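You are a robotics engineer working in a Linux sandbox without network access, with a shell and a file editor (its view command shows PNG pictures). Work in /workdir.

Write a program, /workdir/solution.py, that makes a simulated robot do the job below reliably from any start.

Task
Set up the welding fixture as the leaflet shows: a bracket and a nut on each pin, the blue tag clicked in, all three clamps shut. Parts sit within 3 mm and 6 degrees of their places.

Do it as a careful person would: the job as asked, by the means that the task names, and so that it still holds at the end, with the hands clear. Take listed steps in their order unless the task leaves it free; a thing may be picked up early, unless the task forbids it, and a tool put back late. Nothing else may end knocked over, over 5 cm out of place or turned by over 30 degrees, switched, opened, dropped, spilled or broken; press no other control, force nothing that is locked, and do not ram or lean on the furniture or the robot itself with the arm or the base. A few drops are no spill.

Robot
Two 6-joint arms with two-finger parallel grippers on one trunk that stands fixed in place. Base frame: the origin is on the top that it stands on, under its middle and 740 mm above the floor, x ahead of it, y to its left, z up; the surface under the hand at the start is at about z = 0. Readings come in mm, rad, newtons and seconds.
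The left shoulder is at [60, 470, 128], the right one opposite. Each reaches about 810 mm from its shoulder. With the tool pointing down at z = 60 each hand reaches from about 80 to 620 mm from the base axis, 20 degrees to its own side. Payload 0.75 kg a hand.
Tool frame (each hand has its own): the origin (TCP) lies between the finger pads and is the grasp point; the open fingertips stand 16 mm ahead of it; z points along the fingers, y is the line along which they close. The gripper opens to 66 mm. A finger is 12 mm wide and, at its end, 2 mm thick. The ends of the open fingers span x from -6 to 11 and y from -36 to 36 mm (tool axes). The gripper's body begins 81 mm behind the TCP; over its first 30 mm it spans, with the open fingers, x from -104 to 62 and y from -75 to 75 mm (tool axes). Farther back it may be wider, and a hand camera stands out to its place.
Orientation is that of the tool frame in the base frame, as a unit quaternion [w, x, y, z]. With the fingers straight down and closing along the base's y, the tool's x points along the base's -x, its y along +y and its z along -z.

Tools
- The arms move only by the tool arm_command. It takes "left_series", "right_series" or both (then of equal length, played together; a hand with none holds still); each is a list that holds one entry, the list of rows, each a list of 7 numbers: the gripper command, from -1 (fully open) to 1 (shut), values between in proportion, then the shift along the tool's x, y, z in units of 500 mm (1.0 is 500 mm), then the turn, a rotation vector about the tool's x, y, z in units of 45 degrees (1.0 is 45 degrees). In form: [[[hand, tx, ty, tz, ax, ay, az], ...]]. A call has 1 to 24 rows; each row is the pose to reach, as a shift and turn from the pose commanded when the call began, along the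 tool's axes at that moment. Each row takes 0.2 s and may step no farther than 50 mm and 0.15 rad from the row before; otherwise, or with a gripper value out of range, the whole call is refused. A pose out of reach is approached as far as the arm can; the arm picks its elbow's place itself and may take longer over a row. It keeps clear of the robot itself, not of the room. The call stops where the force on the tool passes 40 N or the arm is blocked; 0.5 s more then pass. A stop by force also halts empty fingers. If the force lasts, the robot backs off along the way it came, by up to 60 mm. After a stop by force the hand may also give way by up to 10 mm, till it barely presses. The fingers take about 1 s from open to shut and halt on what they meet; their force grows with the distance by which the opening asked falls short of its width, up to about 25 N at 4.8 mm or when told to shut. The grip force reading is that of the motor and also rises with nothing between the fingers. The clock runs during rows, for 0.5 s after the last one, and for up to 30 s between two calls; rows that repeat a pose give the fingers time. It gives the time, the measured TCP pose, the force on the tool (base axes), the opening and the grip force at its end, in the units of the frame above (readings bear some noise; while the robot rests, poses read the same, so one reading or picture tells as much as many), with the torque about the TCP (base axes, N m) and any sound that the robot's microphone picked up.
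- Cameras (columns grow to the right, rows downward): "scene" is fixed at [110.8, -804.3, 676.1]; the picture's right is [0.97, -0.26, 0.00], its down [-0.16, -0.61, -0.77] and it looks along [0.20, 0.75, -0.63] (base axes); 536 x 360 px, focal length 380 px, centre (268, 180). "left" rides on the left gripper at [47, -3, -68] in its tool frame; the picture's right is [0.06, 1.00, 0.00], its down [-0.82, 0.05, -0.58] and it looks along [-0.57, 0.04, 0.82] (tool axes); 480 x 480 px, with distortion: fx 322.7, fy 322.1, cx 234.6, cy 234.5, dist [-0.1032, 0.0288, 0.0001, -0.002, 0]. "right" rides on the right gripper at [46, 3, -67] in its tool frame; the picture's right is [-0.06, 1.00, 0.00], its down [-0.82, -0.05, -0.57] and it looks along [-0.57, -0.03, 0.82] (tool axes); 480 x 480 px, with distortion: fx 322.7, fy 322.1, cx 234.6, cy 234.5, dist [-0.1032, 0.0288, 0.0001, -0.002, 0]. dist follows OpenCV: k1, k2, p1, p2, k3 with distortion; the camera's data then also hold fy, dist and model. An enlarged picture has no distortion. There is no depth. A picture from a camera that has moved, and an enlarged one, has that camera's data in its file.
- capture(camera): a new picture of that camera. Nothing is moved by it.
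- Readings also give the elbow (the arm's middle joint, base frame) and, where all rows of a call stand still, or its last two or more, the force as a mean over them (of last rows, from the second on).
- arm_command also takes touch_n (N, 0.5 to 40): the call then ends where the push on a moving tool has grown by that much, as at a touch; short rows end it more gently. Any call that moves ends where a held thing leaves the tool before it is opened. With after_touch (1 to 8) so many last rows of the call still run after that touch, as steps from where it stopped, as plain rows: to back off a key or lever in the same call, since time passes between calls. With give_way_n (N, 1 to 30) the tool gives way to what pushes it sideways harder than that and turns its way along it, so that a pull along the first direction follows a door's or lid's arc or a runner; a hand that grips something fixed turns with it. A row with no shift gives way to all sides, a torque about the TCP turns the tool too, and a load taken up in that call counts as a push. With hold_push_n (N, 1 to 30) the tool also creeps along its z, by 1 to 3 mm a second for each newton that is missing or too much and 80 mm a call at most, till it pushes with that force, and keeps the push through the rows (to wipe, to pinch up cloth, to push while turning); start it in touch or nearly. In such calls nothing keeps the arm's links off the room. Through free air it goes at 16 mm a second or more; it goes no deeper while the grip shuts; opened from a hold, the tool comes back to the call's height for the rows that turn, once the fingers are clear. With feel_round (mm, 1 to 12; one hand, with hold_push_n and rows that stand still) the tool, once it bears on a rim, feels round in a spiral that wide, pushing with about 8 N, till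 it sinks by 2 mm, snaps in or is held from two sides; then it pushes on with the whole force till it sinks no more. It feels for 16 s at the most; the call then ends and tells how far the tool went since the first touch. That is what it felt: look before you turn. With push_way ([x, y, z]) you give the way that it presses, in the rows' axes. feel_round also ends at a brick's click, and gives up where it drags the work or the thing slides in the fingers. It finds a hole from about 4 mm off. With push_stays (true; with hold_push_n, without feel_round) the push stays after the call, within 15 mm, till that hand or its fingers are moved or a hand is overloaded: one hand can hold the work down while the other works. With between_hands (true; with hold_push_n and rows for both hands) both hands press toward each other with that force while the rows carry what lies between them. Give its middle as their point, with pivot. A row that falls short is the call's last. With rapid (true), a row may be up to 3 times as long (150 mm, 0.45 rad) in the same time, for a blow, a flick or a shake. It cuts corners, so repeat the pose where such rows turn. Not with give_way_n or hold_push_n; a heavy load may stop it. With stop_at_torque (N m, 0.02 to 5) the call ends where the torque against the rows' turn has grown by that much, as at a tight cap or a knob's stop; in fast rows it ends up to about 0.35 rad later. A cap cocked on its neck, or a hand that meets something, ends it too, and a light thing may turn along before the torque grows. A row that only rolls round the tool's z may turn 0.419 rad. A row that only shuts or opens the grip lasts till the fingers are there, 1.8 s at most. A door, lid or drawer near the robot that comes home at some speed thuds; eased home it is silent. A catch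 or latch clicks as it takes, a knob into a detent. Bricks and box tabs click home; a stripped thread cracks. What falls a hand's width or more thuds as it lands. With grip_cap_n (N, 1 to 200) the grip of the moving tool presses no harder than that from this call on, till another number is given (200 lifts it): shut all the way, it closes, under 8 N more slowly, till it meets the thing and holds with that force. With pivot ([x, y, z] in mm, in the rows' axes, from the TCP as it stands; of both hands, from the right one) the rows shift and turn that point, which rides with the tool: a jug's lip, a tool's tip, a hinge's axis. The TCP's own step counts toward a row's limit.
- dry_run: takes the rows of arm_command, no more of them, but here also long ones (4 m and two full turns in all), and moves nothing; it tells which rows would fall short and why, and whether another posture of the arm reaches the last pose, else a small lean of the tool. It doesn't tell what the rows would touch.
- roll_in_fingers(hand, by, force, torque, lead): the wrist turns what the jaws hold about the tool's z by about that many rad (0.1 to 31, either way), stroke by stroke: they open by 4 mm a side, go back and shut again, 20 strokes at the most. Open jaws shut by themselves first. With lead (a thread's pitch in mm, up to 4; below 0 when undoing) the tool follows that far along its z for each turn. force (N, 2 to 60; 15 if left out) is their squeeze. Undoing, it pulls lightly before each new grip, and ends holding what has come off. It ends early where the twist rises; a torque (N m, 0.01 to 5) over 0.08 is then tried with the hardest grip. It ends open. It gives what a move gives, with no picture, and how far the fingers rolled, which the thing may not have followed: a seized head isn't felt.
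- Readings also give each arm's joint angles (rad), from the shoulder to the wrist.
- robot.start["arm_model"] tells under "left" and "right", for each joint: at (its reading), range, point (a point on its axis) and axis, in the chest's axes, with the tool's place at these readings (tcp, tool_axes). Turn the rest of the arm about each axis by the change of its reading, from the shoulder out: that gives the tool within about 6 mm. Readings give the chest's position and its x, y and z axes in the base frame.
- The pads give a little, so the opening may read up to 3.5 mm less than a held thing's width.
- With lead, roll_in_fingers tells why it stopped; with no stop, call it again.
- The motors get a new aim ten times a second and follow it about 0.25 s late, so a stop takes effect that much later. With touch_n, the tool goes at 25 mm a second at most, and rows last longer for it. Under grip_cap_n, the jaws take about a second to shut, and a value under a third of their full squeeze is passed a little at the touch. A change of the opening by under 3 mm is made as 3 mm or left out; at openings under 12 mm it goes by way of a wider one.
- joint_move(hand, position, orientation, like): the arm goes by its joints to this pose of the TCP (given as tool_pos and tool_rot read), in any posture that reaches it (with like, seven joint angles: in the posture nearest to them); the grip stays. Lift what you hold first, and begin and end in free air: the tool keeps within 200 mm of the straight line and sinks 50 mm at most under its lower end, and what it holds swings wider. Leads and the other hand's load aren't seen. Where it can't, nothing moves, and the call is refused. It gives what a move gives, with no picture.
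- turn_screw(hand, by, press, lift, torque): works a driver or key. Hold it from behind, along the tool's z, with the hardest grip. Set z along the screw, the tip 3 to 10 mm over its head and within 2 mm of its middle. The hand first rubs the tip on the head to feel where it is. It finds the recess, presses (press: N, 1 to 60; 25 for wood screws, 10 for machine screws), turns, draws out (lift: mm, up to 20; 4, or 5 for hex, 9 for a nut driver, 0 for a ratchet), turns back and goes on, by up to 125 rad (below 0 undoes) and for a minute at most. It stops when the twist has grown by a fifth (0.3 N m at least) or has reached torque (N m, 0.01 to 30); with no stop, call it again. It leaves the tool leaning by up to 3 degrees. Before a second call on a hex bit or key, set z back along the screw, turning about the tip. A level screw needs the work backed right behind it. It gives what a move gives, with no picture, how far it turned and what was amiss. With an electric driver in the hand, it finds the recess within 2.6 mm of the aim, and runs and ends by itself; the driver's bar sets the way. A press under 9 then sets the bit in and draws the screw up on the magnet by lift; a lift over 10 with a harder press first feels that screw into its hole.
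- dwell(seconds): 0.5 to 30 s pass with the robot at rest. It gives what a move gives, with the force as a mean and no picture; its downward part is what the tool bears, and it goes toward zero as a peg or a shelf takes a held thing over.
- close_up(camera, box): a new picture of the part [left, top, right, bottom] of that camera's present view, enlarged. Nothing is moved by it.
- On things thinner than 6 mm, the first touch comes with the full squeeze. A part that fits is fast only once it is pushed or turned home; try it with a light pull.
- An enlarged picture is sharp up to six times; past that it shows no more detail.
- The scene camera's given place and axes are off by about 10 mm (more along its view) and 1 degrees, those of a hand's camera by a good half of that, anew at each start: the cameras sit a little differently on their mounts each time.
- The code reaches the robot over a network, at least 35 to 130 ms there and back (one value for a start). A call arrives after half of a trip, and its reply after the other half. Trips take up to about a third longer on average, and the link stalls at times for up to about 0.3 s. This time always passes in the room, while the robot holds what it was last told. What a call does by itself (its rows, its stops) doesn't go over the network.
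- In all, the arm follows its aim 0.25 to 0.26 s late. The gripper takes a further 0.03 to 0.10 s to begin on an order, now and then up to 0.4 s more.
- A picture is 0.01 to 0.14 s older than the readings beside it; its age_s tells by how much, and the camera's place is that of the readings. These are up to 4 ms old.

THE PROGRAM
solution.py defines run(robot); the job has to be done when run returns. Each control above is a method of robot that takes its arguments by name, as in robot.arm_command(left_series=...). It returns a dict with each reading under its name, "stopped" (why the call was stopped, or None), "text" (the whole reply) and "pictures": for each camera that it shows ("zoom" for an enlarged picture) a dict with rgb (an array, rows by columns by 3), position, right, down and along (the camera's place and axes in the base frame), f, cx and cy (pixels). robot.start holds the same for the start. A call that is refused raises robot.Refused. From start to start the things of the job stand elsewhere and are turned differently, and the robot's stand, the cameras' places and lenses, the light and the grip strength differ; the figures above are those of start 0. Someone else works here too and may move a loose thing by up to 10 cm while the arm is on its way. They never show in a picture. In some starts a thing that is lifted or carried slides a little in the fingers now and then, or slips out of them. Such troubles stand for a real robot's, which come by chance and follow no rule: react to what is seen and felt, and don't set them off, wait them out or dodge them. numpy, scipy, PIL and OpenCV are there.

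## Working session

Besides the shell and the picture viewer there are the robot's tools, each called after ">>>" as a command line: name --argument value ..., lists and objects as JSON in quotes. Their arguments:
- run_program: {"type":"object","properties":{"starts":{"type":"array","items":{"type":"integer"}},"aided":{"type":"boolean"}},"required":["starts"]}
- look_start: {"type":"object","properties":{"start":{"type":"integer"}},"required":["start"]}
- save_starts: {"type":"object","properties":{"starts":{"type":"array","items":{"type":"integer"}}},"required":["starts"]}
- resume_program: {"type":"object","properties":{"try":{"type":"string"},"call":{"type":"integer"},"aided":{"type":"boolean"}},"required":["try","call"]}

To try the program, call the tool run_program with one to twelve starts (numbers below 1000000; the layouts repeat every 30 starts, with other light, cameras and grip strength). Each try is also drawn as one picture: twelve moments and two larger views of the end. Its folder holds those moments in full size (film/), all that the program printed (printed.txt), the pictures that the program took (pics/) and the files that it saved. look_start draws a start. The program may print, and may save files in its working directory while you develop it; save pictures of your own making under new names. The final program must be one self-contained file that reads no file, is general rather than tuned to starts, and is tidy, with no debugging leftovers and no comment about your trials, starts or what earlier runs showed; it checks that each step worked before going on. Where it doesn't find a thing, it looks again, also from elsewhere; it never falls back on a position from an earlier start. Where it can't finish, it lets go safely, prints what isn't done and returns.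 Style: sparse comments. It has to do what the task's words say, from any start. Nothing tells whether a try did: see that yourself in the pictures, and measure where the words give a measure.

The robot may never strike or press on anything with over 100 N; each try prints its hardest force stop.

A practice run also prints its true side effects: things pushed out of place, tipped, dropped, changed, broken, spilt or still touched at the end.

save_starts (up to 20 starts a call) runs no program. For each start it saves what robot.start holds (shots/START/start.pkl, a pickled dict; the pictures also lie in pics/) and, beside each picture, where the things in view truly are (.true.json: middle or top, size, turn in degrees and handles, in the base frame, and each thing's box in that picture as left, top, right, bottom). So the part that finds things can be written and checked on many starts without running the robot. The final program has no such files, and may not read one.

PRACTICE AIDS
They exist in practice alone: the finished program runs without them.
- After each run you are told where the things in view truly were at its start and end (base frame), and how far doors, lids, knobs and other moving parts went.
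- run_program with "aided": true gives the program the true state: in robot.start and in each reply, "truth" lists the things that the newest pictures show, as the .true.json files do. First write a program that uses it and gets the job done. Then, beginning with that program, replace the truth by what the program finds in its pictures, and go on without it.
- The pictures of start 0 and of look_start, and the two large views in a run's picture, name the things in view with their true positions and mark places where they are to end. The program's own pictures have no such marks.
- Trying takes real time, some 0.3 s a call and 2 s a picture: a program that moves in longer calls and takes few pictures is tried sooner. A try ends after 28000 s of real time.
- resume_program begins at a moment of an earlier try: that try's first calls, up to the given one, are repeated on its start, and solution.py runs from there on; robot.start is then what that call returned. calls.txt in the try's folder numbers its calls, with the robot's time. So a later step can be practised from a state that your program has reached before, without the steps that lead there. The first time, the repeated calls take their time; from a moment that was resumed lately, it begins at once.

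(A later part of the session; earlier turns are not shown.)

```bash
cd /workdir; grep -n "^class \|^def \|    def " solution.py
```

```text
19:class Failed(Exception):
25:def shift(x=0.0, y=0.0, z=0.0):
29:def rx(a):
34:def ry(a):
39:def rz(a):
44:def inv(pose):
51:def rotation(pose):
55:def from_vector(v):
61:def to_vector(pose):
65:def apply(pose, points):
69:def norm(v):
73:def apart(a, b):
77:def heading(pose):
81:def pointing_down(yaw=0.0, pitch=0.0, roll=0.0):
95:def links(q):
102:def forward(q):
106:def inverse(pose):
121:def weight_torques(q):
137:def box(x0, x1, y0, y1, z0, z1):
141:def ring(radius, z, x=0.0, y=0.0, sides=48):
146:def drum(radius, z0, z1, top_radius=None, sides=16):
150:def puck(radius, height):
154:def frame(x0, x1, y0, y1, z):
158:def sample_line(line, step):
168:class Shape:
174:    def __init__(self, pieces, lines=(), rims=(), barrels=(), step=2.0, slack=0.25):
188:    def cloud(self, step):
202:    def edges(self, eye):
216:def thin_out(points, step):
220:class Thing:
223:    def __init__(self, shape, pose, kind=None):
227:    def move(self, pose):
233:    def lying(self):
237:    def corners(self):
240:    def gap(self, points, needed=0.0):
250:    def hides(self, points, eye, grown=0.0):
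268:def gaps(things, points, needed=0.0):
284:def bracket_shape():
302:def block_shape():
313:def finger_shape(side):
353:class Grasp:
359:    def __init__(self, pose, width, cost=0.0, firm=True, drop=0.0):
363:def grasps(holds, width, lean, rolls=(0,), yaws=(0,), cost=0.0):
376:def cross_grasps(z, width, depth):
382:def block_cross_grasps():
390:class Kind:
397:    def __init__(self, name, shape, colour, period, plain=(), awkward=(), across=(), reversible=False):
439:def camera_pose(picture):
446:class Fit:
449:    def __init__(self, pose, information=None, count=0, share=0.0):
453:class View:
456:    def __init__(self, picture, arm):
470:    def blurred(self, sigma):
473:    def project(self, pose, points):
477:    def on_level(self, pixels, z):
482:    def in_sight(self, points, others):
489:    def edges(self, shape, pose, others):
496:    def normals(self, pose, points, tangents):
501:    def scale(self, shape, pose):
505:    def scan(self, shape, pose, others, reach, turn=0.0, axes=np.eye(4)):
531:    def fit(self, shape, pose, others, spread, reach=2.0, start=None, axes=np.eye(4)):
560:    def measure(self, shape, pose, others, spread, reach, turn=0.0, axes=np.eye(4)):
567:    def colours(self):
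579:    def open_table(self, others):
588:    def outline(self, shape, pose, size, corner=0.0, zoom=1.0):
595:    def evidence(self, kind, seen):
602:    def detect(self, kinds, others, fallen):
626:    def explain(self, kind, rest, pixel, seen):
642:    def match(self, shape, poses, evidence, slack):
663:    def locate(self, thing, others, reach, turn=0.12):
669:    def recognise(self, kind, point, level, others, reach):
681:    def leaning(self, thing, others, rise=8):
689:    def reconsider(self, part, others):
698:    def proud(self, thing, others):
704:    def filled(self, kind, pose, others):
712:    def overlaps(self, shape, poses, colour, others):
721:    def shows(self, kind, fit, others, share=0.5):
726:def nearest_edges(image, pixels, normals, reach):
742:def find_plate(views):
767:def find_leaflet(views, others):
797:class Arm:
800:    def __init__(self, robot, side):
817:    def note(self, reply):
827:    def set_calibration(self, values):
832:    def calibrate(self):
834:        def misses(values):
850:    def sight_plate(self, view, fit):
854:    def tool_at(self, q):
858:    def tool(self):
861:    def solve(self, pose, slack=0.0):
868:    def settle(self):
875:    def look(self, points=None, margin=0.0):
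892:    def sync(self):
900:    def commands(self, path):
907:    def series(self, poses):
911:    def allows(self, path):
918:    def send(self, poses, **options):
936:    def follow(self, path, hold=2, **options):
939:    def line(self, goals, step):
950:    def slide(self, *goals, step=8.0, hold=2, **options):
955:    def learn(self, gain=1.0):
959:    def land(self, near, goal, tolerance):
972:    def grip(self, opening):
976:    def body(self, q, opening):
984:    def gaps(self, q, opening, things):
996:def reach_cost(q):
1001:class Cell:
1004:    def __init__(self, robot):
1014:    def things(self, *without):
1018:    def room(self, arm, q, things):
1025:    def sweep(self, arm, corners):
1038:    def route(self, arm, goal):
1043:        def free(corners, wanted):
1052:        def raised(q, height, inward):
1066:    def detour(self, arm, start, goal, free):
1085:    def travel(self, arm, goal):
1098:    def park(self, arm):
1102:    def viewpoint(self, arm, point, distance, turn, roll=0.0):
1108:    def look_at(self, arm, point, distance, side=None, without=()):
1129:    def find_fixture(self):
1153:    def place_stand(self):
1161:    def calibrate(self, arm):
1199:class Lost(Failed):
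1200:    def __init__(self, part):
1205:class Bench(Cell):
1208:    def __init__(self, robot):
1215:    def parts(self, name):
1218:    def missing(self):
1222:    def forget(self, thing):
1229:    def view_of(self, point, distance, side=None, without=()):
1236:    def survey(self):
1245:    def notice(self, view):
1265:    def ledges(self):
1270:    def stray(self, view):
1283:    def look_on_top(self, near, side):
1303:    def shelve(self, part, holder):
1307:    def search(self, near=None, views=()):
1347:    def stock(self, holder):
1375:class Berth:
1378:    def __init__(self, arm, pose, grasp, spare, lead, way):
1383:    def tool(self, out=0.0, aside=(0, 0)):
1388:    def reached(self):
1392:    def centre_on(self, guide):
1396:    def leave(self):
1403:class Site:
1409:    def __init__(self, things, pose, depth, spare, kind=None, thorough=False):
1420:    def reachable(self, arm, grasp):
1433:    def berth(self, arm, grasp):
1455:    def clear(self, berth, least=0.5):
1482:def best_transfer(arms, choice, sites, limit=math.inf):
1497:class Place:
1500:    def __init__(self, name, pose, depth, on=None, rim=None):
1506:    def pose(self):
1513:class Load:
1516:    def __init__(self, part, grasp, seat):
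1519:    def grasps(self, depth):
1524:def fixture_places():
1535:class Job(Bench):
1536:    def __init__(self, robot):
1542:    def spare(self, name):
1545:    def stopovers(self, part):
1563:    def site(self, part, at, spare, thorough=False):
1566:    def relays(self, part, end):
1575:    def plan(self, part, place):
1593:    def approach(self, berth):
1598:    def sight(self, arm, part, reach):
1627:    def back_out(self, arm):
1632:    def take(self, part, berth):
1661:    def see_load(self, arm, guide=None):
1685:    def reseat(self, berth, site):
1694:    def put(self, berth, place):
1735:    def lower(self, berth, aside=(0, 0), slack=2.3):
1746:    def enter(self, berth, depth, spread):
1751:        def sinks(by):
1772:    def click_in(self, tag):
1794:    def carry_on(self, arm, place):
1806:    def fill(self, kind):
1826:    def plan_swing(self, lever, start):
1832:            def grasp(angle, radius=radius, roll=roll, first=first, last=last, yaw=yaw):
1858:    def lever_angle(self, lever, view):
1865:    def see_lever(self, lever):
1876:    def swing(self, arm, pivot, grasp):
1878:        def reached():
1881:        def tool(angle):
1896:    def shut(self, lever):
1926:    def review(self):
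1935:    def set_down(self, arm):
1956:    def free_hand(self, arm):
1966:    def recover(self, trouble):
1977:    def look_in_place(self):
1989:    def undone(self):
1999:    def next_step(self):
2016:    def work(self):
2032:    def withdraw(self):
2042:def run(robot):
```

```bash
cd /workdir; sed -n 1495,2054p solution.py
```

```text
# ---------------------------------------------------------------- the job

class Place:
    """Where a part belongs, how deep it goes in there, and the rim or the other place's part that centres it."""

    def __init__(self, name, pose, depth, on=None, rim=None):
        self.kind, self.nominal, self.depth, self.on = KINDS[name], pose, depth, on
        self.rim = rim and Shape([np.r_[rim, np.array(rim) - UP]], [rim], step=1)
        self.part = None

    @property
    def pose(self):
        pose = self.nominal.copy()
        if self.on and self.on.part:
            pose[:2, 3] = self.on.part.pose[:2, 3]
        return pose


class Load:
    """A part in the fingers, and its seat in the tool's frame."""

    def __init__(self, part, grasp, seat):
        self.part, self.width, self.firm, self.seat = part, grasp.width, grasp.firm, seat

    def grasps(self, depth):
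        return [Grasp(shift(z=drop) @ inv(self.seat), self.width, 0.0, self.firm, drop)
                for drop in (0, 2, 4, 7, 10, 14) if drop <= max(2, depth / 2)]


def fixture_places():
    tag = Place("tag", shift(*TAG_PLACE, TOP - 9), 9, rim=ring(12.8, 9).tolist())
    electrodes = [Place("electrode", shift(0, y, TOP - 10), 10, rim=ring(15.8, 10).tolist()) for y in STATIONS]
    pins = [Place("pin", under.nominal, 30, under) for under in electrodes]
    blocks = [Place("block", shift(SLOT_X, y, TOP - 10) @ rz(math.pi / 2), 10, rim=frame(-40.2, 40.2, -12.6, 12.6, 10))
              for y in STATIONS]
    brackets = [Place("bracket", pin.nominal @ shift(z=30) @ rz(math.pi), 23, pin) for pin in pins]
    nuts = [Place("nut", pin.nominal @ shift(z=33), 20, pin) for pin in pins]
    return [tag] + electrodes + pins + blocks + brackets + nuts


class Job(Bench):
    def __init__(self, robot):
        super().__init__(robot)
        self.places = fixture_places()
        self.surveyed, self.errand, self.shunned = False, None, set()
        self.clicked, self.presses, self.latched, self.reviewed = False, 0, {}, False

    def spare(self, name):
        return [part for part in self.parts(name) if all(place.part is not part for place in self.places)]

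    def stopovers(self, part):
        """Places where a part can wait for another hand or grasp; one that has fallen over may be laid down again."""
        kind, name = part.kind, part.kind.name
        turns = [0] if kind.shape.radius < 30 else [math.pi / 2, -math.pi / 2][:1 + (name == "bracket")]
        rests = [rz(turn) for turn in turns if name != "pin"]
        rests += [rz(turn * math.pi / 3) @ kind.rests[-1] for turn in range(6 // len(kind.flips)) if part.lying]
        spots = [(-52, y, TOP) for y in range(-125, 126, 25)] + [(-135, y, 0) for y in range(-150, 151, 50)]
        found = [place for place in self.places if name == "pin" and place.kind is kind and not place.part]
        for spot, rest in itertools.product(spots, rests):
            pose = shift(*spot) @ shift(*-apply(rest, kind.shape.centre)[:2]) @ rest
            points = apply(pose, kind.cloud)
            if (all(thing.gap(points) > (4 if thing in self.loose and spot[2] else 12)
                    for thing in self.things(part, self.plate))
                    and (abs(points[:, 1]).max() < 175 and norm(points[:, :2] - TAG_PLACE).min() > 12 if spot[2]
                         else self.plate.gap(points) > 12)):
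                found.append(Place(name, pose, 0))
        return found

    def site(self, part, at, spare, thorough=False):
        return Site(self.things(part), at.pose, at.depth, spare, part.kind, thorough)

    def relays(self, part, end):
        """For each stopover from which the part can go on to the end: the cost of that, the place and its site."""
        found = []
        for stop in self.stopovers(part):
            cost, onward = best_transfer(self.arms, part.kind.grasps, [end, self.site(part, stop, 10)])
            if onward:
                found.append((cost + RELAY_COST, stop, self.site(part, stop, 6)))
        return sorted(found, key=lambda entry: entry[0])

    def plan(self, part, place):
        """Berths of the part's next move toward its place, and the place where that move ends."""
        end, kind = self.site(part, place, 6), part.kind
        relays = functools.cache(lambda: self.relays(part, end))
        other = kind.across if part.lying else kind.awkward
        for choice, spare in ((kind.grasps, 10), (kind.grasps, 5), (other, 9), (other, 4)):
            awkward, choice = choice is other, [grasp for grasp in choice if grasp not in self.shunned]
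            start, goal = self.site(part, part, spare, awkward), place
            cost, berths = (math.inf, None) if awkward else best_transfer(self.arms, choice, [start, end])
            if cost > RELAY_COST + 0.3 and best_transfer(self.arms, choice, [start])[1]:
                for onward, stop, site in relays():
                    first, found = best_transfer(self.arms, choice, [start, site], cost - onward)
                    if found:
                        cost, berths, goal = first + onward, found, stop
            if berths:
                return *berths, goal
        raise Failed(f"no hand can bring the {kind.name} to its place")

    def approach(self, berth):
        arm = berth.arm
        self.travel(arm, arm.solve(berth.tool(berth.length), slack=0.12))
        arm.berth = berth

    def sight(self, arm, part, reach):
        """Measures where a resting part is, from close by or else from elsewhere; returns the view that showed it."""
        for side in (None, math.pi / 2, -math.pi / 2):
            if side is None:
                view = arm.look(part.corners, reach + 5)
            else:
                self.back_out(arm)
                top = np.r_[apply(part.pose, part.shape.centre)[:2], part.corners[:, 2].max()]
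                view, reach = self.view_of(top, 200, side, [part]), max(reach, 5)
            if view:
                others = self.things(part)
                fit = view.locate(part, others, reach)
                if fit.share < 0.75 and not part.depth:
                    other = view.reconsider(part, others)
                    if other.share > max(0.65, fit.share + 0.15):
                        part.pose = other.pose
                        raise Failed(f"the {part.kind.name} lies another way")
                if view.shows(part.kind, fit, others):
                    part.move(fit.pose)
                    return view
                if part.depth:
                    fit = view.leaning(part, others)
                    if fit.count > 40 and view.shows(part.kind, fit, others, 0.7):
                        part.pose = fit.pose
                        return view
                if fit.count > 40 and part.corners[:, 2].min() < 3 and not part.stock:
                    break
        raise Lost(part)

    def back_out(self, arm):
        berth, arm.berth = arm.berth, None
        if berth:
            berth.leave()

    def take(self, part, berth):
        arm, kind = berth.arm, part.kind
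        arm.opening = berth.opening
        part.pose = berth.pose
        self.approach(berth)
        holder = next((holder for holder in self.parts("holder") if part in holder.stock), None)
        above = min(part.corners[:, 2].max() - apply(berth.tool(), (3, 0, 16))[2] + 6, 32)
        for thing, reach in ((holder, 10), (part, 3 if holder else 10), (part, 3))[not holder:]:
            self.sight(arm, thing, reach)
            berth.pose = part.pose
            if not arm.berth:
                self.approach(berth)
            if thing is part:
                arm.learn(0.7)
            if thing is part and norm(berth.reached) > above + 10:
                arm.slide(berth.tool(max(above, berth.bend)), berth.tool(above))
        self.shunned.add(berth.grasp)
        if not arm.land(berth.tool(min(7, above)), berth.tool(), 1.5):
            raise Failed(f"the fingers did not get round the {kind.name}")
        off = to_vector(inv(arm.tool) @ berth.tool())
        arm.grip(0)
        if not berth.grasp.width - (4.5 if berth.grasp.firm else 10) < arm.width < berth.grasp.width + 4:
            raise Failed(f"the {kind.name} is not in the fingers")
        arm.load = Load(part, berth.grasp, from_vector(off * (1, 0, 1, 0, 1, 0)) @ inv(berth.grasp.pose))
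        self.shunned.clear()
        if holder:
            holder.stock.remove(part)
        berth.leave()

    def see_load(self, arm, guide=None):
        """Measures how the part sits in the fingers, and where the part is that it goes into."""
        load, others = arm.load, self.things()
        part, kind = load.part, load.part.kind
        part.pose = arm.tool @ load.seat
        view = arm.look(np.r_[part.corners, guide.corners] if guide else part.corners, 6)
        seats, pad = [load.seat], np.array([3, 0, 9])
        if not load.firm:
            seats.append(shift(*pad) @ rx(-math.atan(load.seat[2, 1] / load.seat[1, 1])) @ shift(*-pad) @ load.seat)
        best = Fit(part.pose)
        for (reach, turn), seat in itertools.product(((2, 0), (6, 0.15), (14, 0.4)), seats):
            if best.share < 0.8:
                axes = shift(*apply(inv(seat), pad)) @ rotation(inv(seat)) @ rx(math.pi / 2)
                spread = (reach, reach, 1.5, 0.01 if load.firm else 0.1, kind.play, 0.04 + turn)
                fit = view.measure(kind.shape, view.tool @ seat, others, spread, reach, turn, axes)
                best = fit if fit.share > best.share + 0.04 else best
        if best.share < 0.5:
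            raise Failed(f"the {kind.name} is not seen in the fingers")
        part.pose, load.seat = best.pose, inv(view.tool) @ best.pose
        if guide:
            fit = view.measure(guide.shape, guide.pose, self.things(guide) + [part], (2, 2, 0.1, 1e-4, 1e-4, 1e-4), 2.5)
            if fit.count > 22 and fit.share > 0.65:
                guide.pose = fit.pose

    def reseat(self, berth, site):
        """Makes up for the way the part now sits in the fingers."""
        trial = copy.copy(berth)
        for trial.grasp in berth.arm.load.grasps(site.depth):
            if site.clear(trial, -2) < math.inf:
                berth.grasp, berth.length = trial.grasp, trial.length
                return
        raise Failed(f"the {site.kind.name} has slid too far in the fingers")

    def put(self, berth, place):
        """Brings the held part over the place, finds the way in, sets it down and lets go."""
        arm, part, depth = berth.arm, berth.arm.load.part, place.depth
        guide = Thing(place.rim, place.pose) if place.rim else place.on and place.on.part
        site = Site(self.things(part), berth.pose, depth, 6, part.kind)
        self.approach(berth)
        self.see_load(arm, guide)
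        planned = berth.tool(berth.length)
        self.reseat(berth, site)
        if norm(to_vector(inv(planned) @ berth.tool(berth.length))[3:]) > 0.12:
            self.approach(berth)
        arm.learn(0.7)
        for turn in range(5):
            berth.centre_on(guide)
            over = depth - berth.grasp.drop + 7
            arm.land(berth.tool(over + 5), berth.tool(over), 2.8)
            if depth:
                seat = arm.load.seat
                self.see_load(arm, guide)
                # A part that hung on the rim has tipped toward the side where there is room.
                tipped = (part.pose - arm.tool @ seat)[:2, 2]
                if turn and place.rim and norm(tipped) > 0.025:
                    place.nominal = guide.pose = shift(*tipped / norm(tipped)) @ guide.pose
                self.reseat(berth, site)
            berth.centre_on(guide)
            if norm(arm.tool[:3, 3] - arm.tool_at(arm.aim)[:3, 3]) < 5:
                arm.learn(0.5)
            if self.enter(berth, depth - berth.grasp.drop, 0.6 + 0.3 * turn) if depth else self.lower(berth):
                break
        else:
            raise Failed(f"the {part.kind.name} does not go in")
        part.pose, part.depth, arm.load = berth.pose, depth, None
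        arm.grip(berth.opening)
        berth.leave()
        arm.grip(berth.opening + 14)
        proud = self.sight(arm, part, 3 if depth else 8).proud(Thing(part.shape, berth.pose), self.things(part))
        if depth and (apart(part.pose, berth.pose) > 2.8 or proud > 6 or part.pose[2, 2] < 0.996):
            raise Failed(f"the {part.kind.name} is not in its place")
        if guide:
            part.pose[:2, 3] = guide.pose[:2, 3]

    def lower(self, berth, aside=(0, 0), slack=2.3):
        """Sets down a part that has found its way in; tells whether it got all the way down."""
        for push in (3, 7, 11, 15):
            before = berth.reached[2]
            berth.arm.slide(berth.tool(-push, aside), step=3.5)
            if berth.reached[2] < (1.5 if push == 3 else slack):
                return True
            if push > 3 and before - berth.reached[2] < 1.5:
                break
        return False

    def enter(self, berth, depth, spread):
        """Taps round the opening, each time where it most likely is; tells whether the part went in and down."""
        arm, holes = berth.arm, self.chance.normal(size=(300, 2)) * spread
        odds, aim, trim = np.ones(len(holes)), np.zeros(2), np.zeros(2)

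        def sinks(by):
            arm.slide(berth.tool(depth - by, aim + trim), step=3.5)
            if berth.reached[2] > depth + 1.5 or depth - by / 2 < berth.reached[2] < depth - 1.5:
                for more in (4, 8, 12):
                    before = berth.reached[2]
                    arm.slide(berth.tool(depth - by - more, aim + trim), step=3.5)
                    if berth.reached[2] < depth - by * 0.6 or before - berth.reached[2] < 2.5:
                        break
            miss = aim - berth.reached[:2]
            trim[:] += miss * np.interp(norm(miss), (0.7, 1.8), (0.5, 0.9))
            return berth.reached[2] < depth - by * 0.6

        for attempt in range(4):
            if attempt:
                arm.slide(berth.tool(depth + 7, aim + trim), hold=1)
            if sinks(5) and (depth < 15 or sinks(12)):
                return self.lower(berth, aim + trim, 1.7 + spread)
            odds *= np.where(norm(holes - berth.reached[:2]) < 0.6, 0.2, 1)
            aim = holes[((norm(holes[:, None] - holes) < 0.9) @ odds).argmax()]
        return False

    def click_in(self, tag):
        """Presses on the tag's top with the shut fingertips until it snaps."""
        button = KINDS["button"]
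        site = Site(self.things(tag), tag.pose, 1, 0, button)
        _, berths = best_transfer(self.arms, button.grasps, [site])
        if not berths:
            raise Failed("no hand can press the tag")
        berth, arm = berths[0], berths[0].arm
        self.presses += 1
        arm.heard.clear()
        self.approach(berth)
        arm.grip(0)
        arm.learn()
        arm.slide(berth.tool(6))
        arm.learn()
        for push in range(4, 50, 3):
            stop = arm.follow(arm.line([berth.tool(-push)], 3))
            if stop or arm.heard or arm.force[2] > 34:
                break
        self.clicked = bool(arm.heard)
        berth.leave()

    def carry_on(self, arm, place):
        """Berth and place for a part that is still held after some trouble."""
        load, end = arm.load, self.site(arm.load.part, place, 6)
        self.see_load(arm)
        goals = [(0.0, place, end)] if load.firm and self.setbacks < 2 else []
        for _, goal, site in goals + self.relays(load.part, end):
            for grasp in load.grasps(goal.depth):
                berth = site.berth(arm, grasp)
                if berth:
                    return berth, goal
        raise Failed(f"there is no place to set the {load.part.kind.name} down")

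    def fill(self, kind):
        """Moves a part of the kind to an empty place, or to a stopover on the way there."""
        empty = [place for place in self.places if place.kind is kind and not place.part]
        holding = next((arm for arm in self.arms if arm.load), None)
        if self.errand is None or self.errand[0] not in self.loose:
            pairs = zip(sorted(self.spare(kind.name), key=lambda part: part.pose[1, 3]), empty)
            self.errand = max(pairs, key=lambda pair: apart(pair[0].pose, pair[1].pose))
        part, place = self.errand
        if holding:
            put, goal = self.carry_on(holding, place)
        else:
            pick, put, goal = self.plan(part, place)
            self.take(part, pick)
        put.arm.heard.clear()
        self.put(put, goal)
        self.setbacks = 0
        if goal is place:
            place.part, self.errand = part, None
            self.clicked |= kind.name == "tag" and any("snap" in sound for sound in put.arm.heard)

    def plan_swing(self, lever, start):
        """The arm, its pose for each angle of the lever, and the berths before and after."""
        pivot, others, options = shift(*lever.pose[:3, 3]), self.things(lever), []
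        angles = np.linspace(start, math.pi / 2 + 0.15, 8)
        for arm, radius, roll, first, last, yaw in itertools.product(
                self.arms, (62, 52), ROLLS, (0, 0.2, -0.2, 0.35), (0, 0.1, 0.2, 0.3, 0.4), (0, math.pi)):
            def grasp(angle, radius=radius, roll=roll, first=first, last=last, yaw=yaw):
                pitch = np.interp(angle, (0, math.pi / 2), (first, last))
                return Grasp(shift(radius) @ rx(roll) @ ry(angle - pitch) @ pointing_down(yaw) @ shift(-3, 0, -5),
                             18 + 10 * abs(roll))

            path = [arm.solve(pivot @ ry(-angle) @ grasp(angle).pose) for angle in angles]
            if all(q is not None for q in path) and abs(np.diff(path, axis=0)).max() < 0.6:
                cost = 3 * roll ** 2 + first ** 2 + last ** 2 + max(map(reach_cost, path)) + (62 - radius) / 100
                # A nearly straight elbow that has to bend reads its own friction as a great force.
                elbow = np.array(path)[:, 2]
                cost += 8 * np.maximum(0, np.diff(elbow) + 0.004) @ np.maximum(0, 1.25 - elbow[1:])
                options.append((cost + self.chance.uniform(0, 0.15 * self.setbacks), arm, grasp, path))
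        best = (math.inf,)
        for cost, arm, grasp, path in sorted(options, key=lambda option: option[0]):
            if cost < best[0]:
                room = min(arm.gaps(q, grasp(angle).width, others + [Thing(LEVER_ARM, pivot @ ry(-angle))]).min()
                           for q, angle in zip(path, angles))
                ends = [(pivot @ ry(-angle), grasp(angle)) for angle in (start, math.pi / 2) if room > 1]
                berths = [Site(others + [Thing(LEVER, pose)], pose, 0, 12).berth(arm, hold) for pose, hold in ends]
                if berths and all(berths):
                    cost += max(0, 1 - room / 8) ** 2 + sum(berth.cost for berth in berths) / 4
                    best = min(best, (cost, grasp, *berths), key=lambda option: option[0])
        if len(best) == 1:
            raise Failed("no hand reaches a clamp")
        return best[1:]

    def lever_angle(self, lever, view):
        """The angle at which the view shows the lever's red handle, if it shows it."""
        pivot, angles = shift(*lever.pose[:3, 3]), np.radians(np.arange(-10, 101, 2))
        others = [Thing(HANDLE, other.pose) for other in self.levers if other is not lever]
        shares = view.overlaps(HANDLE, [pivot @ ry(-angle) for angle in angles], "red", others)
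        return angles[shares > shares.max() - 0.05].mean() if shares.max() > 0.3 else None

    def see_lever(self, lever):
        """Measures the lever's angle and tells whether it is shut; after a click, a rougher measure will do."""
        pivot, least = shift(*lever.pose[:3, 3]), 1.3 if self.latched.get(lever) else 1.48
        for side in (math.pi / 2, -math.pi / 2, None):
            view = self.view_of(apply(pivot, (20, 0, 50)), 220, side, [lever])
            angle = view and self.lever_angle(lever, view)
            if angle is not None:
                lever.pose = pivot @ ry(-(math.pi / 2 if angle > least else angle if angle > 0.08 else 0))
                return angle > least
        raise Failed("a clamp's handle is not seen")

    def swing(self, arm, pivot, grasp):
        """Swings the gripped handle upright and pushes on until it clicks; returns the angle that it reached."""
        def reached():
            return math.atan2(*apply(inv(pivot) @ arm.tool, (3, 0, 5))[[2, 0]])

        def tool(angle):
            upright = min(angle, math.pi / 2)
            return shift(60 * (upright - angle)) @ pivot @ ry(-upright) @ grasp(upright).pose

        aim, stops = reached(), 0
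        arm.heard.clear()
        while aim < 2 and stops < 6 and not (arm.heard and aim > 1.2):
            step = 0.17 if aim < 1.15 else 0.06
            stop = arm.follow(arm.line([tool(aim + step / 2), tool(aim + step)], 8))
            aim += step
            if stop:
                aim, stops = reached(), stops + (3 if aim > 1.2 else 1)
        arm.follow(arm.line([tool(min(aim, reached()) + 0.03)], 4))
        return reached()

    def shut(self, lever):
        """Takes the clamp's handle and swings it shut."""
        if self.setbacks and self.see_lever(lever):
            return
        pivot, start = shift(*lever.pose[:3, 3]), math.atan2(lever.pose[2, 0], lever.pose[0, 0])
        grasp, before, after = self.plan_swing(lever, start)
        arm = before.arm
        arm.opening = before.opening
        self.approach(before)
        arm.learn(0.7)
        arm.slide(before.tool(max(20, before.bend)))
        arm.learn(0.7)
        if not arm.land(before.tool(7), before.tool(), 2):
            raise Failed("the fingers did not get round a clamp's handle")
        arm.grip(0)
        if not 13 < arm.width < 25:
            raise Failed("a clamp's handle is not in the fingers")
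        angle = self.swing(arm, pivot, grasp)
        self.latched[lever] = any("click" in sound for sound in arm.heard)
        if angle < 1.3:
            after = Berth(arm, pivot @ ry(-angle), grasp(angle), 12, UP, -arm.tool[:3, 2])
            after.length = 30
        arm.berth, lever.pose = after, after.pose @ ry(0.1)
        arm.grip(after.opening)
        arm.slide(after.tool(), step=4, hold=1)
        after.leave()
        if not self.see_lever(lever):
            raise Failed("a clamp is not shut")
        self.setbacks = 0

    def review(self):
        """A last look over the fixture, and a closer one at any clamp that seems to have come open."""
        self.reviewed = True
        view = self.view_of(np.array([45, 0, 50]), 330)
        for lever in self.levers if view else ():
            angle = self.lever_angle(lever, view)
            if angle is not None and angle < 1.2:
                self.see_lever(lever)

    def set_down(self, arm):
        """Lowers whatever the fingers hold onto a free spot until it touches, and lets go."""
        if not arm.load:
            return
        part = arm.load.part
        part.pose, things = arm.tool @ arm.load.seat, self.things()
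        spots = [np.array([x, y, 0]) for x in range(-200, 241, 40) for y in range(-400, 401, 40)]
        down = pointing_down(heading(arm.root) + math.pi / 2 * arm.sign)
        for spot in sorted(spots, key=lambda spot: norm(spot - part.pose[:3, 3])):
            if gaps(things, np.r_[ring(part.shape.radius, 10, *spot[:2], 12), [spot]], 10).min() > 5:
                goals = [shift(*spot[:2], z) @ down for z in (90, 17)]
                path = [arm.solve(goal) for goal in goals]
                if all(q is not None and arm.gaps(q, WIDEST, things)[1:].min() > 10 for q in path):
                    self.travel(arm, path[0])
                    arm.follow(arm.line(goals[1:], 4), touch_n=12)
                    part.pose, arm.load = arm.tool @ arm.load.seat, None
                    arm.grip(arm.width + 12)
                    arm.slide(goals[0])
                    self.forget(part)
                    return

    def free_hand(self, arm):
        """Notes whether the load is gone, lets go of anything else and draws back."""
        arm.settle()
        if arm.load and arm.width < max(1, arm.load.width - 10):
            part, arm.load.part.pose, arm.load = arm.load.part, arm.tool @ arm.load.seat, None
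            self.forget(part)
        if arm.berth and not arm.load:
            arm.grip(max(arm.berth.opening, arm.width + 6))
        self.back_out(arm)

    def recover(self, trouble):
        """Gets the hand free after a step has failed, and takes note of what has gone astray."""
        self.setbacks += 1
        if isinstance(trouble, Lost):
            self.mirages.append(trouble.part)
            self.forget(trouble.part)
        if self.active:
            self.free_hand(self.active)
            if self.setbacks > 3:
                self.set_down(self.active)

    def look_in_place(self):
        """Looks whether a part that got away above its place has fallen in there."""
        for place in self.places:
            part = Thing(place.kind.shape, place.pose, place.kind)
            if (not place.part and part.kind in self.missing() and norm((part.pose[:3, 3] - self.last_seen)[:2]) < 45
                    and self.view_of(part.pose[:3, 3] + 35 * UP, 180)):
                view = self.active.look(part.corners, 12)
                fit = view.leaning(part, self.things())
                if fit.count > 40 and view.shows(part.kind, fit, self.things(), 0.7):
                    part.pose, part.depth, self.errand = fit.pose, place.depth, (part, place)
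                    self.loose.append(part)

    def undone(self):
        """What is left to do, in the leaflet's order."""
        steps = [(f"{place.kind.name} into its place", functools.partial(self.fill, place.kind))
                 for place in self.places if not place.part]
        tag = self.places[0].part
        if tag and not self.clicked and self.presses < 3:
            steps.insert(0, ("tag clicked in", functools.partial(self.click_in, tag)))
        return steps + [("clamp shut", functools.partial(self.shut, lever))
                        for lever in self.levers if lever.pose[2, 0] < 0.999]

    def next_step(self):
        if not self.undone():
            self.review()
        elif not self.surveyed:
            self.find_fixture()
            views = self.survey()
            self.surveyed, self.setbacks = True, 0
            self.search(views=views)
        elif self.missing():
            if self.last_seen is not None:
                self.look_in_place()
            self.search(self.last_seen)
        elif self.slots:
            self.stock(self.parts("holder")[0])
        else:
            self.undone()[0][1]()

    def work(self):
        trouble = None
        for _ in range(150):
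            try:
                if trouble:
                    self.recover(trouble)
                trouble = None
                if self.reviewed and not self.undone():
                    return
                self.next_step()
            except Failed as error:
                print("trouble:", error)
                trouble = error
                if self.setbacks > 7:
                    raise

    def withdraw(self):
        """Sets down what is still held and takes the hand out of the way."""
        arm = self.active
        for step in (self.free_hand, self.set_down, self.park) if arm else ():
            try:
                step(arm)
            except (Failed, arm.robot.Refused) as error:
                print("trouble:", error)


def run(robot):
    cv2.setNumThreads(1)
    job = Job(robot)
    try:
        job.work()
    except (Failed, robot.Refused) as error:
        print("Giving up:", error)
        job.withdraw()
    left = collections.Counter(what for what, _ in job.undone())
    if left:
        print("Not done: " + ", ".join(f"{count} x {what}" for what, count in left.items()))
    else:
        print("The fixture is set up.")
```

```bash
cd /workdir; sed -n 84,135p solution.py; echo ...; sed -n 280,437p solution.py
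```

```text
# ---------------------------------------------------------------- arm kinematics, from the shoulder

ELBOW, FOREARM, HAND = np.array([59.55, 0, 300]), 300.0, 199.7
UPPER_ARM, ELBOW_BEND = norm(ELBOW), math.atan2(ELBOW[0], ELBOW[2])
LOWEST = np.array([-2.9, -1.7, 0.50, -2.9, 0.30, -2.95])
HIGHEST = np.array([2.9, 1.18, 3.02, 2.9, 2.14, 2.95])
MASSES = ((0, 0.79, (20.7, 0, 226)), (1, 0.73, (187, 0, 0)), (2, 0.115, (47, 0, 10)), (3, 0.84, (108, 0, 18)))


def links(q):
    upper = rz(q[0]) @ ry(q[1])
    fore = upper @ shift(*ELBOW) @ ry(q[2] - math.pi / 2)
    wrist = fore @ rx(q[3]) @ shift(FOREARM) @ ry(q[4])
    return upper, fore, wrist, wrist @ rx(q[5])


def forward(q):
    return links(q)[3] @ shift(HAND) @ ry(math.pi / 2)


def inverse(pose):
    wrist = pose[:3, 3] - HAND * pose[:3, 2]
    out = math.hypot(wrist[0], wrist[1])
    span = math.hypot(out, wrist[2])
    if not 20 < span < UPPER_ARM + FOREARM:
        return None
    at_shoulder = math.acos((UPPER_ARM ** 2 + span ** 2 - FOREARM ** 2) / (2 * UPPER_ARM * span))
    at_elbow = math.acos((UPPER_ARM ** 2 + FOREARM ** 2 - span ** 2) / (2 * UPPER_ARM * FOREARM))
    q = [math.atan2(wrist[1], wrist[0]), math.atan2(out, wrist[2]) - at_shoulder - ELBOW_BEND,
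         math.pi - at_elbow + ELBOW_BEND]
    w = (rz(q[0]) @ ry(q[1] + q[2] - math.pi / 2)).T @ pose @ ry(-math.pi / 2)
    return np.array(q + [math.atan2(w[1, 0], -w[2, 0]), math.acos(np.clip(w[0, 0], -1, 1)),
                         math.atan2(w[0, 1], w[0, 2])])


def weight_torques(q):
    """Torque of the arm's own weight (N m) at the shoulder and the elbow."""
    frames = links(q)
    outward = np.array([math.cos(q[0]), math.sin(q[0]), 0])
    torques = np.zeros(6)
    for link, mass, centre in MASSES:
        for joint in (1, 2)[:link + 1]:
            torques[joint] += 0.00981 * mass * (apply(frames[link], centre) - frames[joint - 1][:3, 3]) @ outward
    return torques


# ---------------------------------------------------------------- shapes

ROOMY = 20.0

...
    return np.array([thing.gap(points[:count], needed[:count]) if close else ROOMY
                     for thing, count, close in zip(things, counts, near)])


def bracket_shape():
    # Along each wall: x, y of its outer face and its height; the hole is the origin.
    walls = (((-94.5, 23, 23), (-89, 25.5, 27), (-84.5, 28.5, 26.5), (-65.5, 29, 27), (-58, 26, 24), (-54.5, 28.5, 18.5),
              (-33, 28.5, 18.5), (-26, 26, 17.5), (-15.5, 32.5, 27.5), (-11, 33, 33), (0.5, 33, 33.5), (15, 33, 21.5),
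              (23, 27.5, 22), (33, 24.5, 20.5), (40, 25, 22.5), (45.5, 30.5, 24.5), (61, 29.5, 24.5), (68, 29, 15.5)),
             ((-95, -20, 21.5), (-92, -24.5, 26.5), (-83, -27.5, 26), (-63, -27, 26.5), (-54.5, -26, 22),
              (-48.5, -22.5, 18), (-40.5, -19, 18.5), (-30.5, -20, 18.5), (-22.5, -22.5, 19), (-14, -31.5, 27),
              (1, -33, 27), (19.5, -32.5, 26.5), (25.5, -31, 26), (36.5, -12.5, 7.5), (68, 7, 4)))
    pieces, lines = [], [[(-97.5, -16.5, 2), (-97.5, 19, 2)], [(69, 9, 2), (68, 27.5, 2)]]
    for wall, inward in zip(walls, (-2, 2)):
        lines.append(np.array(wall) + (0, inward / 2, 0))
        for ends in zip(wall, wall[1:]):
            pieces.append([(x, y + dy, z) for x, y, top in ends for dy in (0, inward) for z in (0, top)])
    for cuts in ((-97, -88, -62, -40), (-40, -28), (-28, -15, 14, 28), (28, 36), (36, 45, 68)):
        pieces.append([(x, np.interp(x, *np.array(wall).T[:2]), z) for x in cuts for wall in walls for z in (0, 2)])
    return Shape(pieces, lines + [ring(4.8, 2)] * 3, slack=0.6)


def block_shape():
    long, wide, high = 39.25, 11.9, 29.3
    ear = ((30.8, high), (30.8, 35.3), (34.3, 41.8), (long, 41.8), (long, 0))
    pieces, lines = [box(-long, long, -wide, wide, 0, high)], [frame(-long, long, -wide, wide, 0)]
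    for side in (-1, 1):
        pieces.append([(side * x, y, z) for x, z in ear for y in (-wide, wide)])
        lines += [[(side * x, -wide, z), (side * x, wide, z)] for x, z in ear[:4]]
        lines += [[(0, y, high)] + [(side * x, y, z) for x, z in ear] for y in (-wide, wide)]
    return Shape(pieces, lines, slack=0.35)


def finger_shape(side):
    sections = ((16, -2.3, 8, 2), (0, -7, 12.5, 9), (-45, -25, 26, 25), (-72, -20, 24, 25))
    rings = [box(x0, x1, 0, side * thick, z, z) for z, x0, x1, thick in sections]
    return Shape([a + b for a, b in zip(rings, rings[1:])])


STATIONS = (-100.0, 0.0, 100.0)
TOP, TAG_PLACE, SLOT_X = 18.0, (-62.0, -50.0), 74.9
PIVOT_X, PIVOT_Z = 132.0, 66.0
HOLDER_TOP, PIN_SEAT, HOLDER_ROW = 20.0, 4.0, (-60, 0, 60)

PLATE = Shape([box(-85, 155, -160, 160, 0, TOP)], [frame(-85, 155, -160, 160, TOP)],
              [ring(12.8, TOP, *TAG_PLACE)] + [ring(15.8, TOP, 0, y) for y in STATIONS]
              + [frame(SLOT_X - 12.6, SLOT_X + 12.6, y - 40.2, y + 40.2, TOP) for y in STATIONS], step=6)
CLAMP_FOOT = Shape([box(-17, 17, -22, 22, TOP, TOP + 3), box(-12, 12, -11, 11, TOP, 74)])
# About the pivot, as it stands when open: arm, pad, bolt and stem, and the handle.
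LEVER_ARM = Shape([box(-5, 5, -5, 5, 0, 67), apply(shift(z=58) @ ry(math.pi / 2), drum(7, -24.5, -15.5)),
                   box(-16, 11, -3, 3, 55, 61), box(0, 25, -4, 4, -4, 4)])
HANDLE = Shape([box(25, 77, -9, 9, -6.5, 6.5)])
LEVER = Shape(LEVER_ARM.pieces + HANDLE.pieces, [frame(26, 76, -8.5, 8.5, z) for z in (-6, 6)], slack=0.8)
LEAFLET = Shape([[(x, y, z) for x, z in ((0, 0), (193, 0), (193, 265)) for y in (-210, 210)]],
                [[(0, -210, 2), (191, -210, 265), (191, 210, 265), (0, 210, 2), (0, -210, 2)]], step=8)
MAST = Shape([drum(50, 0, 120), drum(28, 120, 900)])
MAST_ZONE = Shape([drum(50, 0, 900), box(-400, 0, -50, 50, 0, 900)])
WALLS = Shape([box(-400, 800, 660, 700, 0, 900)]), Shape([box(780, 820, -900, 700, 0, 900)])
CLUTTER = Shape([box(-900, 900, -900, 900, 0, 36)])
ARM_FOOT = Shape([drum(108, 0, 30), drum(72, 30, 160)])
ARM_ZONE = Shape([drum(108, 0, 170), drum(108, 170, 215, 70)])
HOLDER = Shape([box(-34, 34, -85, 85, 0, HOLDER_TOP)],
               [frame(-34, 34, -85, 85, HOLDER_TOP), frame(-34, 34, -85, 85, 0)], step=4)
TAG = Shape([puck(12, 25)], [ring(12, 1.2), ring(12, 23.8)], barrels=[(12, 1.2, 12, 23.8)], step=1.5)
ELECTRODE = Shape([puck(15, 30)], [ring(15, 1), ring(15, 29)] + [ring(r, z) for r in (7.4, 14) for z in (0, 30)],
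                  barrels=[(15, 1, 15, 29)], step=1.5)
PIN = Shape([drum(6, 0, 29), drum(4.4, 29, 47), drum(4.4, 47, 53, 2)], [ring(6, 0.7), ring(6, 29), ring(2, 53)],
            [ring(4.4, 47)], [(6, 1, 6, 29), (4.4, 29, 4.4, 47), (4.4, 47, 2, 53)], step=1)
NUT = Shape([drum(9.8, 0, 8, sides=6)], [ring(9.8, 8, sides=6), ring(5.4, 8), ring(9.8, 0, sides=6)], step=1)
BLOCK = block_shape()
BRACKET = bracket_shape()


class Grasp:
    """The tool's pose on a part, the part's width between the fingers, and whether they hold it squarely.

    With a drop, the part sits that much higher than the pose has it, and falls the last of its way.
    """

    def __init__(self, pose, width, cost=0.0, firm=True, drop=0.0):
        self.pose, self.width, self.cost, self.firm, self.drop = pose, width, cost, firm, drop


def grasps(holds, width, lean, rolls=(0,), yaws=(0,), cost=0.0):
    """Grasps that close along y; a hold is x, y, and the heights of the fingertips and of the part's top there."""
    found = []
    for (x, y, low, top), pitch, roll, yaw in itertools.product(holds, LEANS, rolls, yaws):
        if abs(pitch) <= lean:
            depth = (top - low) / 2
            middle = shift(x, y, low + depth * math.cos(pitch) + 5 * abs(math.sin(pitch)))
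            pose = middle @ pointing_down(yaw, pitch, roll) @ shift(-3, 0, depth - 16)
            found.append(Grasp(pose, width + 12 * abs(roll), cost + abs(x - holds[0][0]) / 100 + abs(roll),
                               not roll and width > 5))
    return found


def cross_grasps(z, width, depth):
    """Grasps on a round part that lies on its side, with the fingertips depth beyond its axis."""
    return [Grasp(shift(z=z) @ pointing_down(0, side + pitch) @ shift(-3, 0, depth - 16 - 5 * abs(pitch)), width)
            for side in (-math.pi / 2, math.pi / 2) for pitch in LEANS[:9]]


def block_cross_grasps():
    """Grasps on a block that lies on its side or upside down."""
    sideways = grasps([(x, 0, -2, 12) for x in (0, 10, -10)], 29.3, 0.8, yaws=(0, math.pi))
    return [Grasp(turn @ grasp.pose, grasp.width, grasp.cost)
            for turn, choice in ((shift(z=14.6) @ rx(-math.pi / 2), sideways),
                                 (shift(z=29.3) @ rx(math.pi), grasps(BLOCK_HOLDS[:3], 24, 0.8))) for grasp in choice]


class Kind:
    """A sort of part: its look, the turn after which it repeats (0 if round), and its grasps.

    The awkward grasps serve only to fetch it from a tight place, the ones across to turn it round
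    where it has fallen over. A reversible part is the same upside down.
    """

    def __init__(self, name, shape, colour, period, plain=(), awkward=(), across=(), reversible=False):
        self.name, self.shape, self.colour, self.period = name, shape, colour, period
        self.grasps, self.awkward, self.across = plain, awkward, across
        self.width = (shape.high - shape.low)[:2].min()
        self.play = 0.06 if name == "bracket" else 0.01
        self.cloud = shape.cloud(12)
        falls = [rx(math.pi / 2), rx(math.pi)] * bool(period) + [ry(math.pi / 2)] if across else []
        self.rests = [np.eye(4)] + [shift(z=-apply(fall, shape.box)[:, 2].min()) @ fall for fall in falls]
        self.flips = [np.eye(4), shift(z=shape.high[2]) @ rx(math.pi)][:1 + reversible]


LEANS = (0, 0.15, -0.15, 0.3, -0.3, 0.42, -0.42, 0.5, -0.5, 0.62, -0.62, 0.8, -0.8)
ROLLS = (0, 0.15, -0.15, 0.3, -0.3, 0.45, -0.45)
BLOCK_HOLDS = [(x, 0, 14, 29.5) for x in (0, -6, 6, -12, 12)]
BRACKET_HOLDS = [(-34, 2, 7, 18), (-40, 2, 8, 18), (-50, 2, 8, 18)]
BRACKET_WALLS = [(-3, 32, 12, 33), (4, -32, 10, 27), (-42, 27.5, 7, 18.5), (-72, -26, 10, 26), (-74, 28, 10, 26)]
KINDS = {kind.name: kind for kind in (
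    Kind("tag", TAG, "blue", 0, grasps([(0, 0, 13.5, 25)], 24, 0.8), grasps([(0, 0, 13.5, 25)], 24, 0.8, ROLLS),
         cross_grasps(12.5, 24, 8), True),
    Kind("electrode", ELECTRODE, "copper", 0, grasps([(0, 0, 14, 30)], 30, 0.8), grasps([(0, 0, 14, 30)], 30, 0.8, ROLLS),
         cross_grasps(15, 30, 8), True),
    Kind("pin", PIN, "any", 0, grasps([(0, 0, 32, 46)], 8.8, 0.8) + grasps([(0, 0, 36, 38)], 8.8, 0.8, cost=0.5),
         (), cross_grasps(18, 12, 4.5)),
    Kind("block", BLOCK, "white", math.pi, grasps(BLOCK_HOLDS, 24, 0.8), grasps(BLOCK_HOLDS, 24, 0.5, ROLLS),
         block_cross_grasps()),
    Kind("bracket", BRACKET, "any", 2 * math.pi, grasps(BRACKET_HOLDS, 57, 0.42, yaws=(0, math.pi)),
         grasps(BRACKET_WALLS, 4, 0.5, yaws=(0, math.pi))),
    Kind("nut", NUT, "any", math.pi / 3, grasps([(0, 0, 1.8, 8)], 17, 0.45)),
    Kind("holder", HOLDER, "any", math.pi),
    Kind("button", TAG, "blue", 0, grasps([(0, 0, 26, 26)], 0, 0.45)))}

FINGERS = {side: finger_shape(side) for side in (-1, 1)}
FINGER_CLOUDS = {side: finger.cloud(11) for side, finger in FINGERS.items()}
HOUSING = [(x, y, z) for x, z in ((-110, -117), (-68, -133), (-60, -108), (-98, -91)) for y in (-23, 23)]
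BACK_PLATE = box(-19, 19, -75, 75, -98, -90) + box(-31, 31, -24, 24, -98, -90)
BODY_CLOUD = Shape([box(-18, 18, -75, 75, -90, -72), BACK_PLATE, box(-38, 14, -23, 23, -130, -83),
                    drum(38, -215, -130), box(-66, -38, -14, 14, -128, -106), HOUSING,
                    box(18, 58, -9, 9, -90, -69)]).cloud(16)


# ---------------------------------------------------------------- seeing
```

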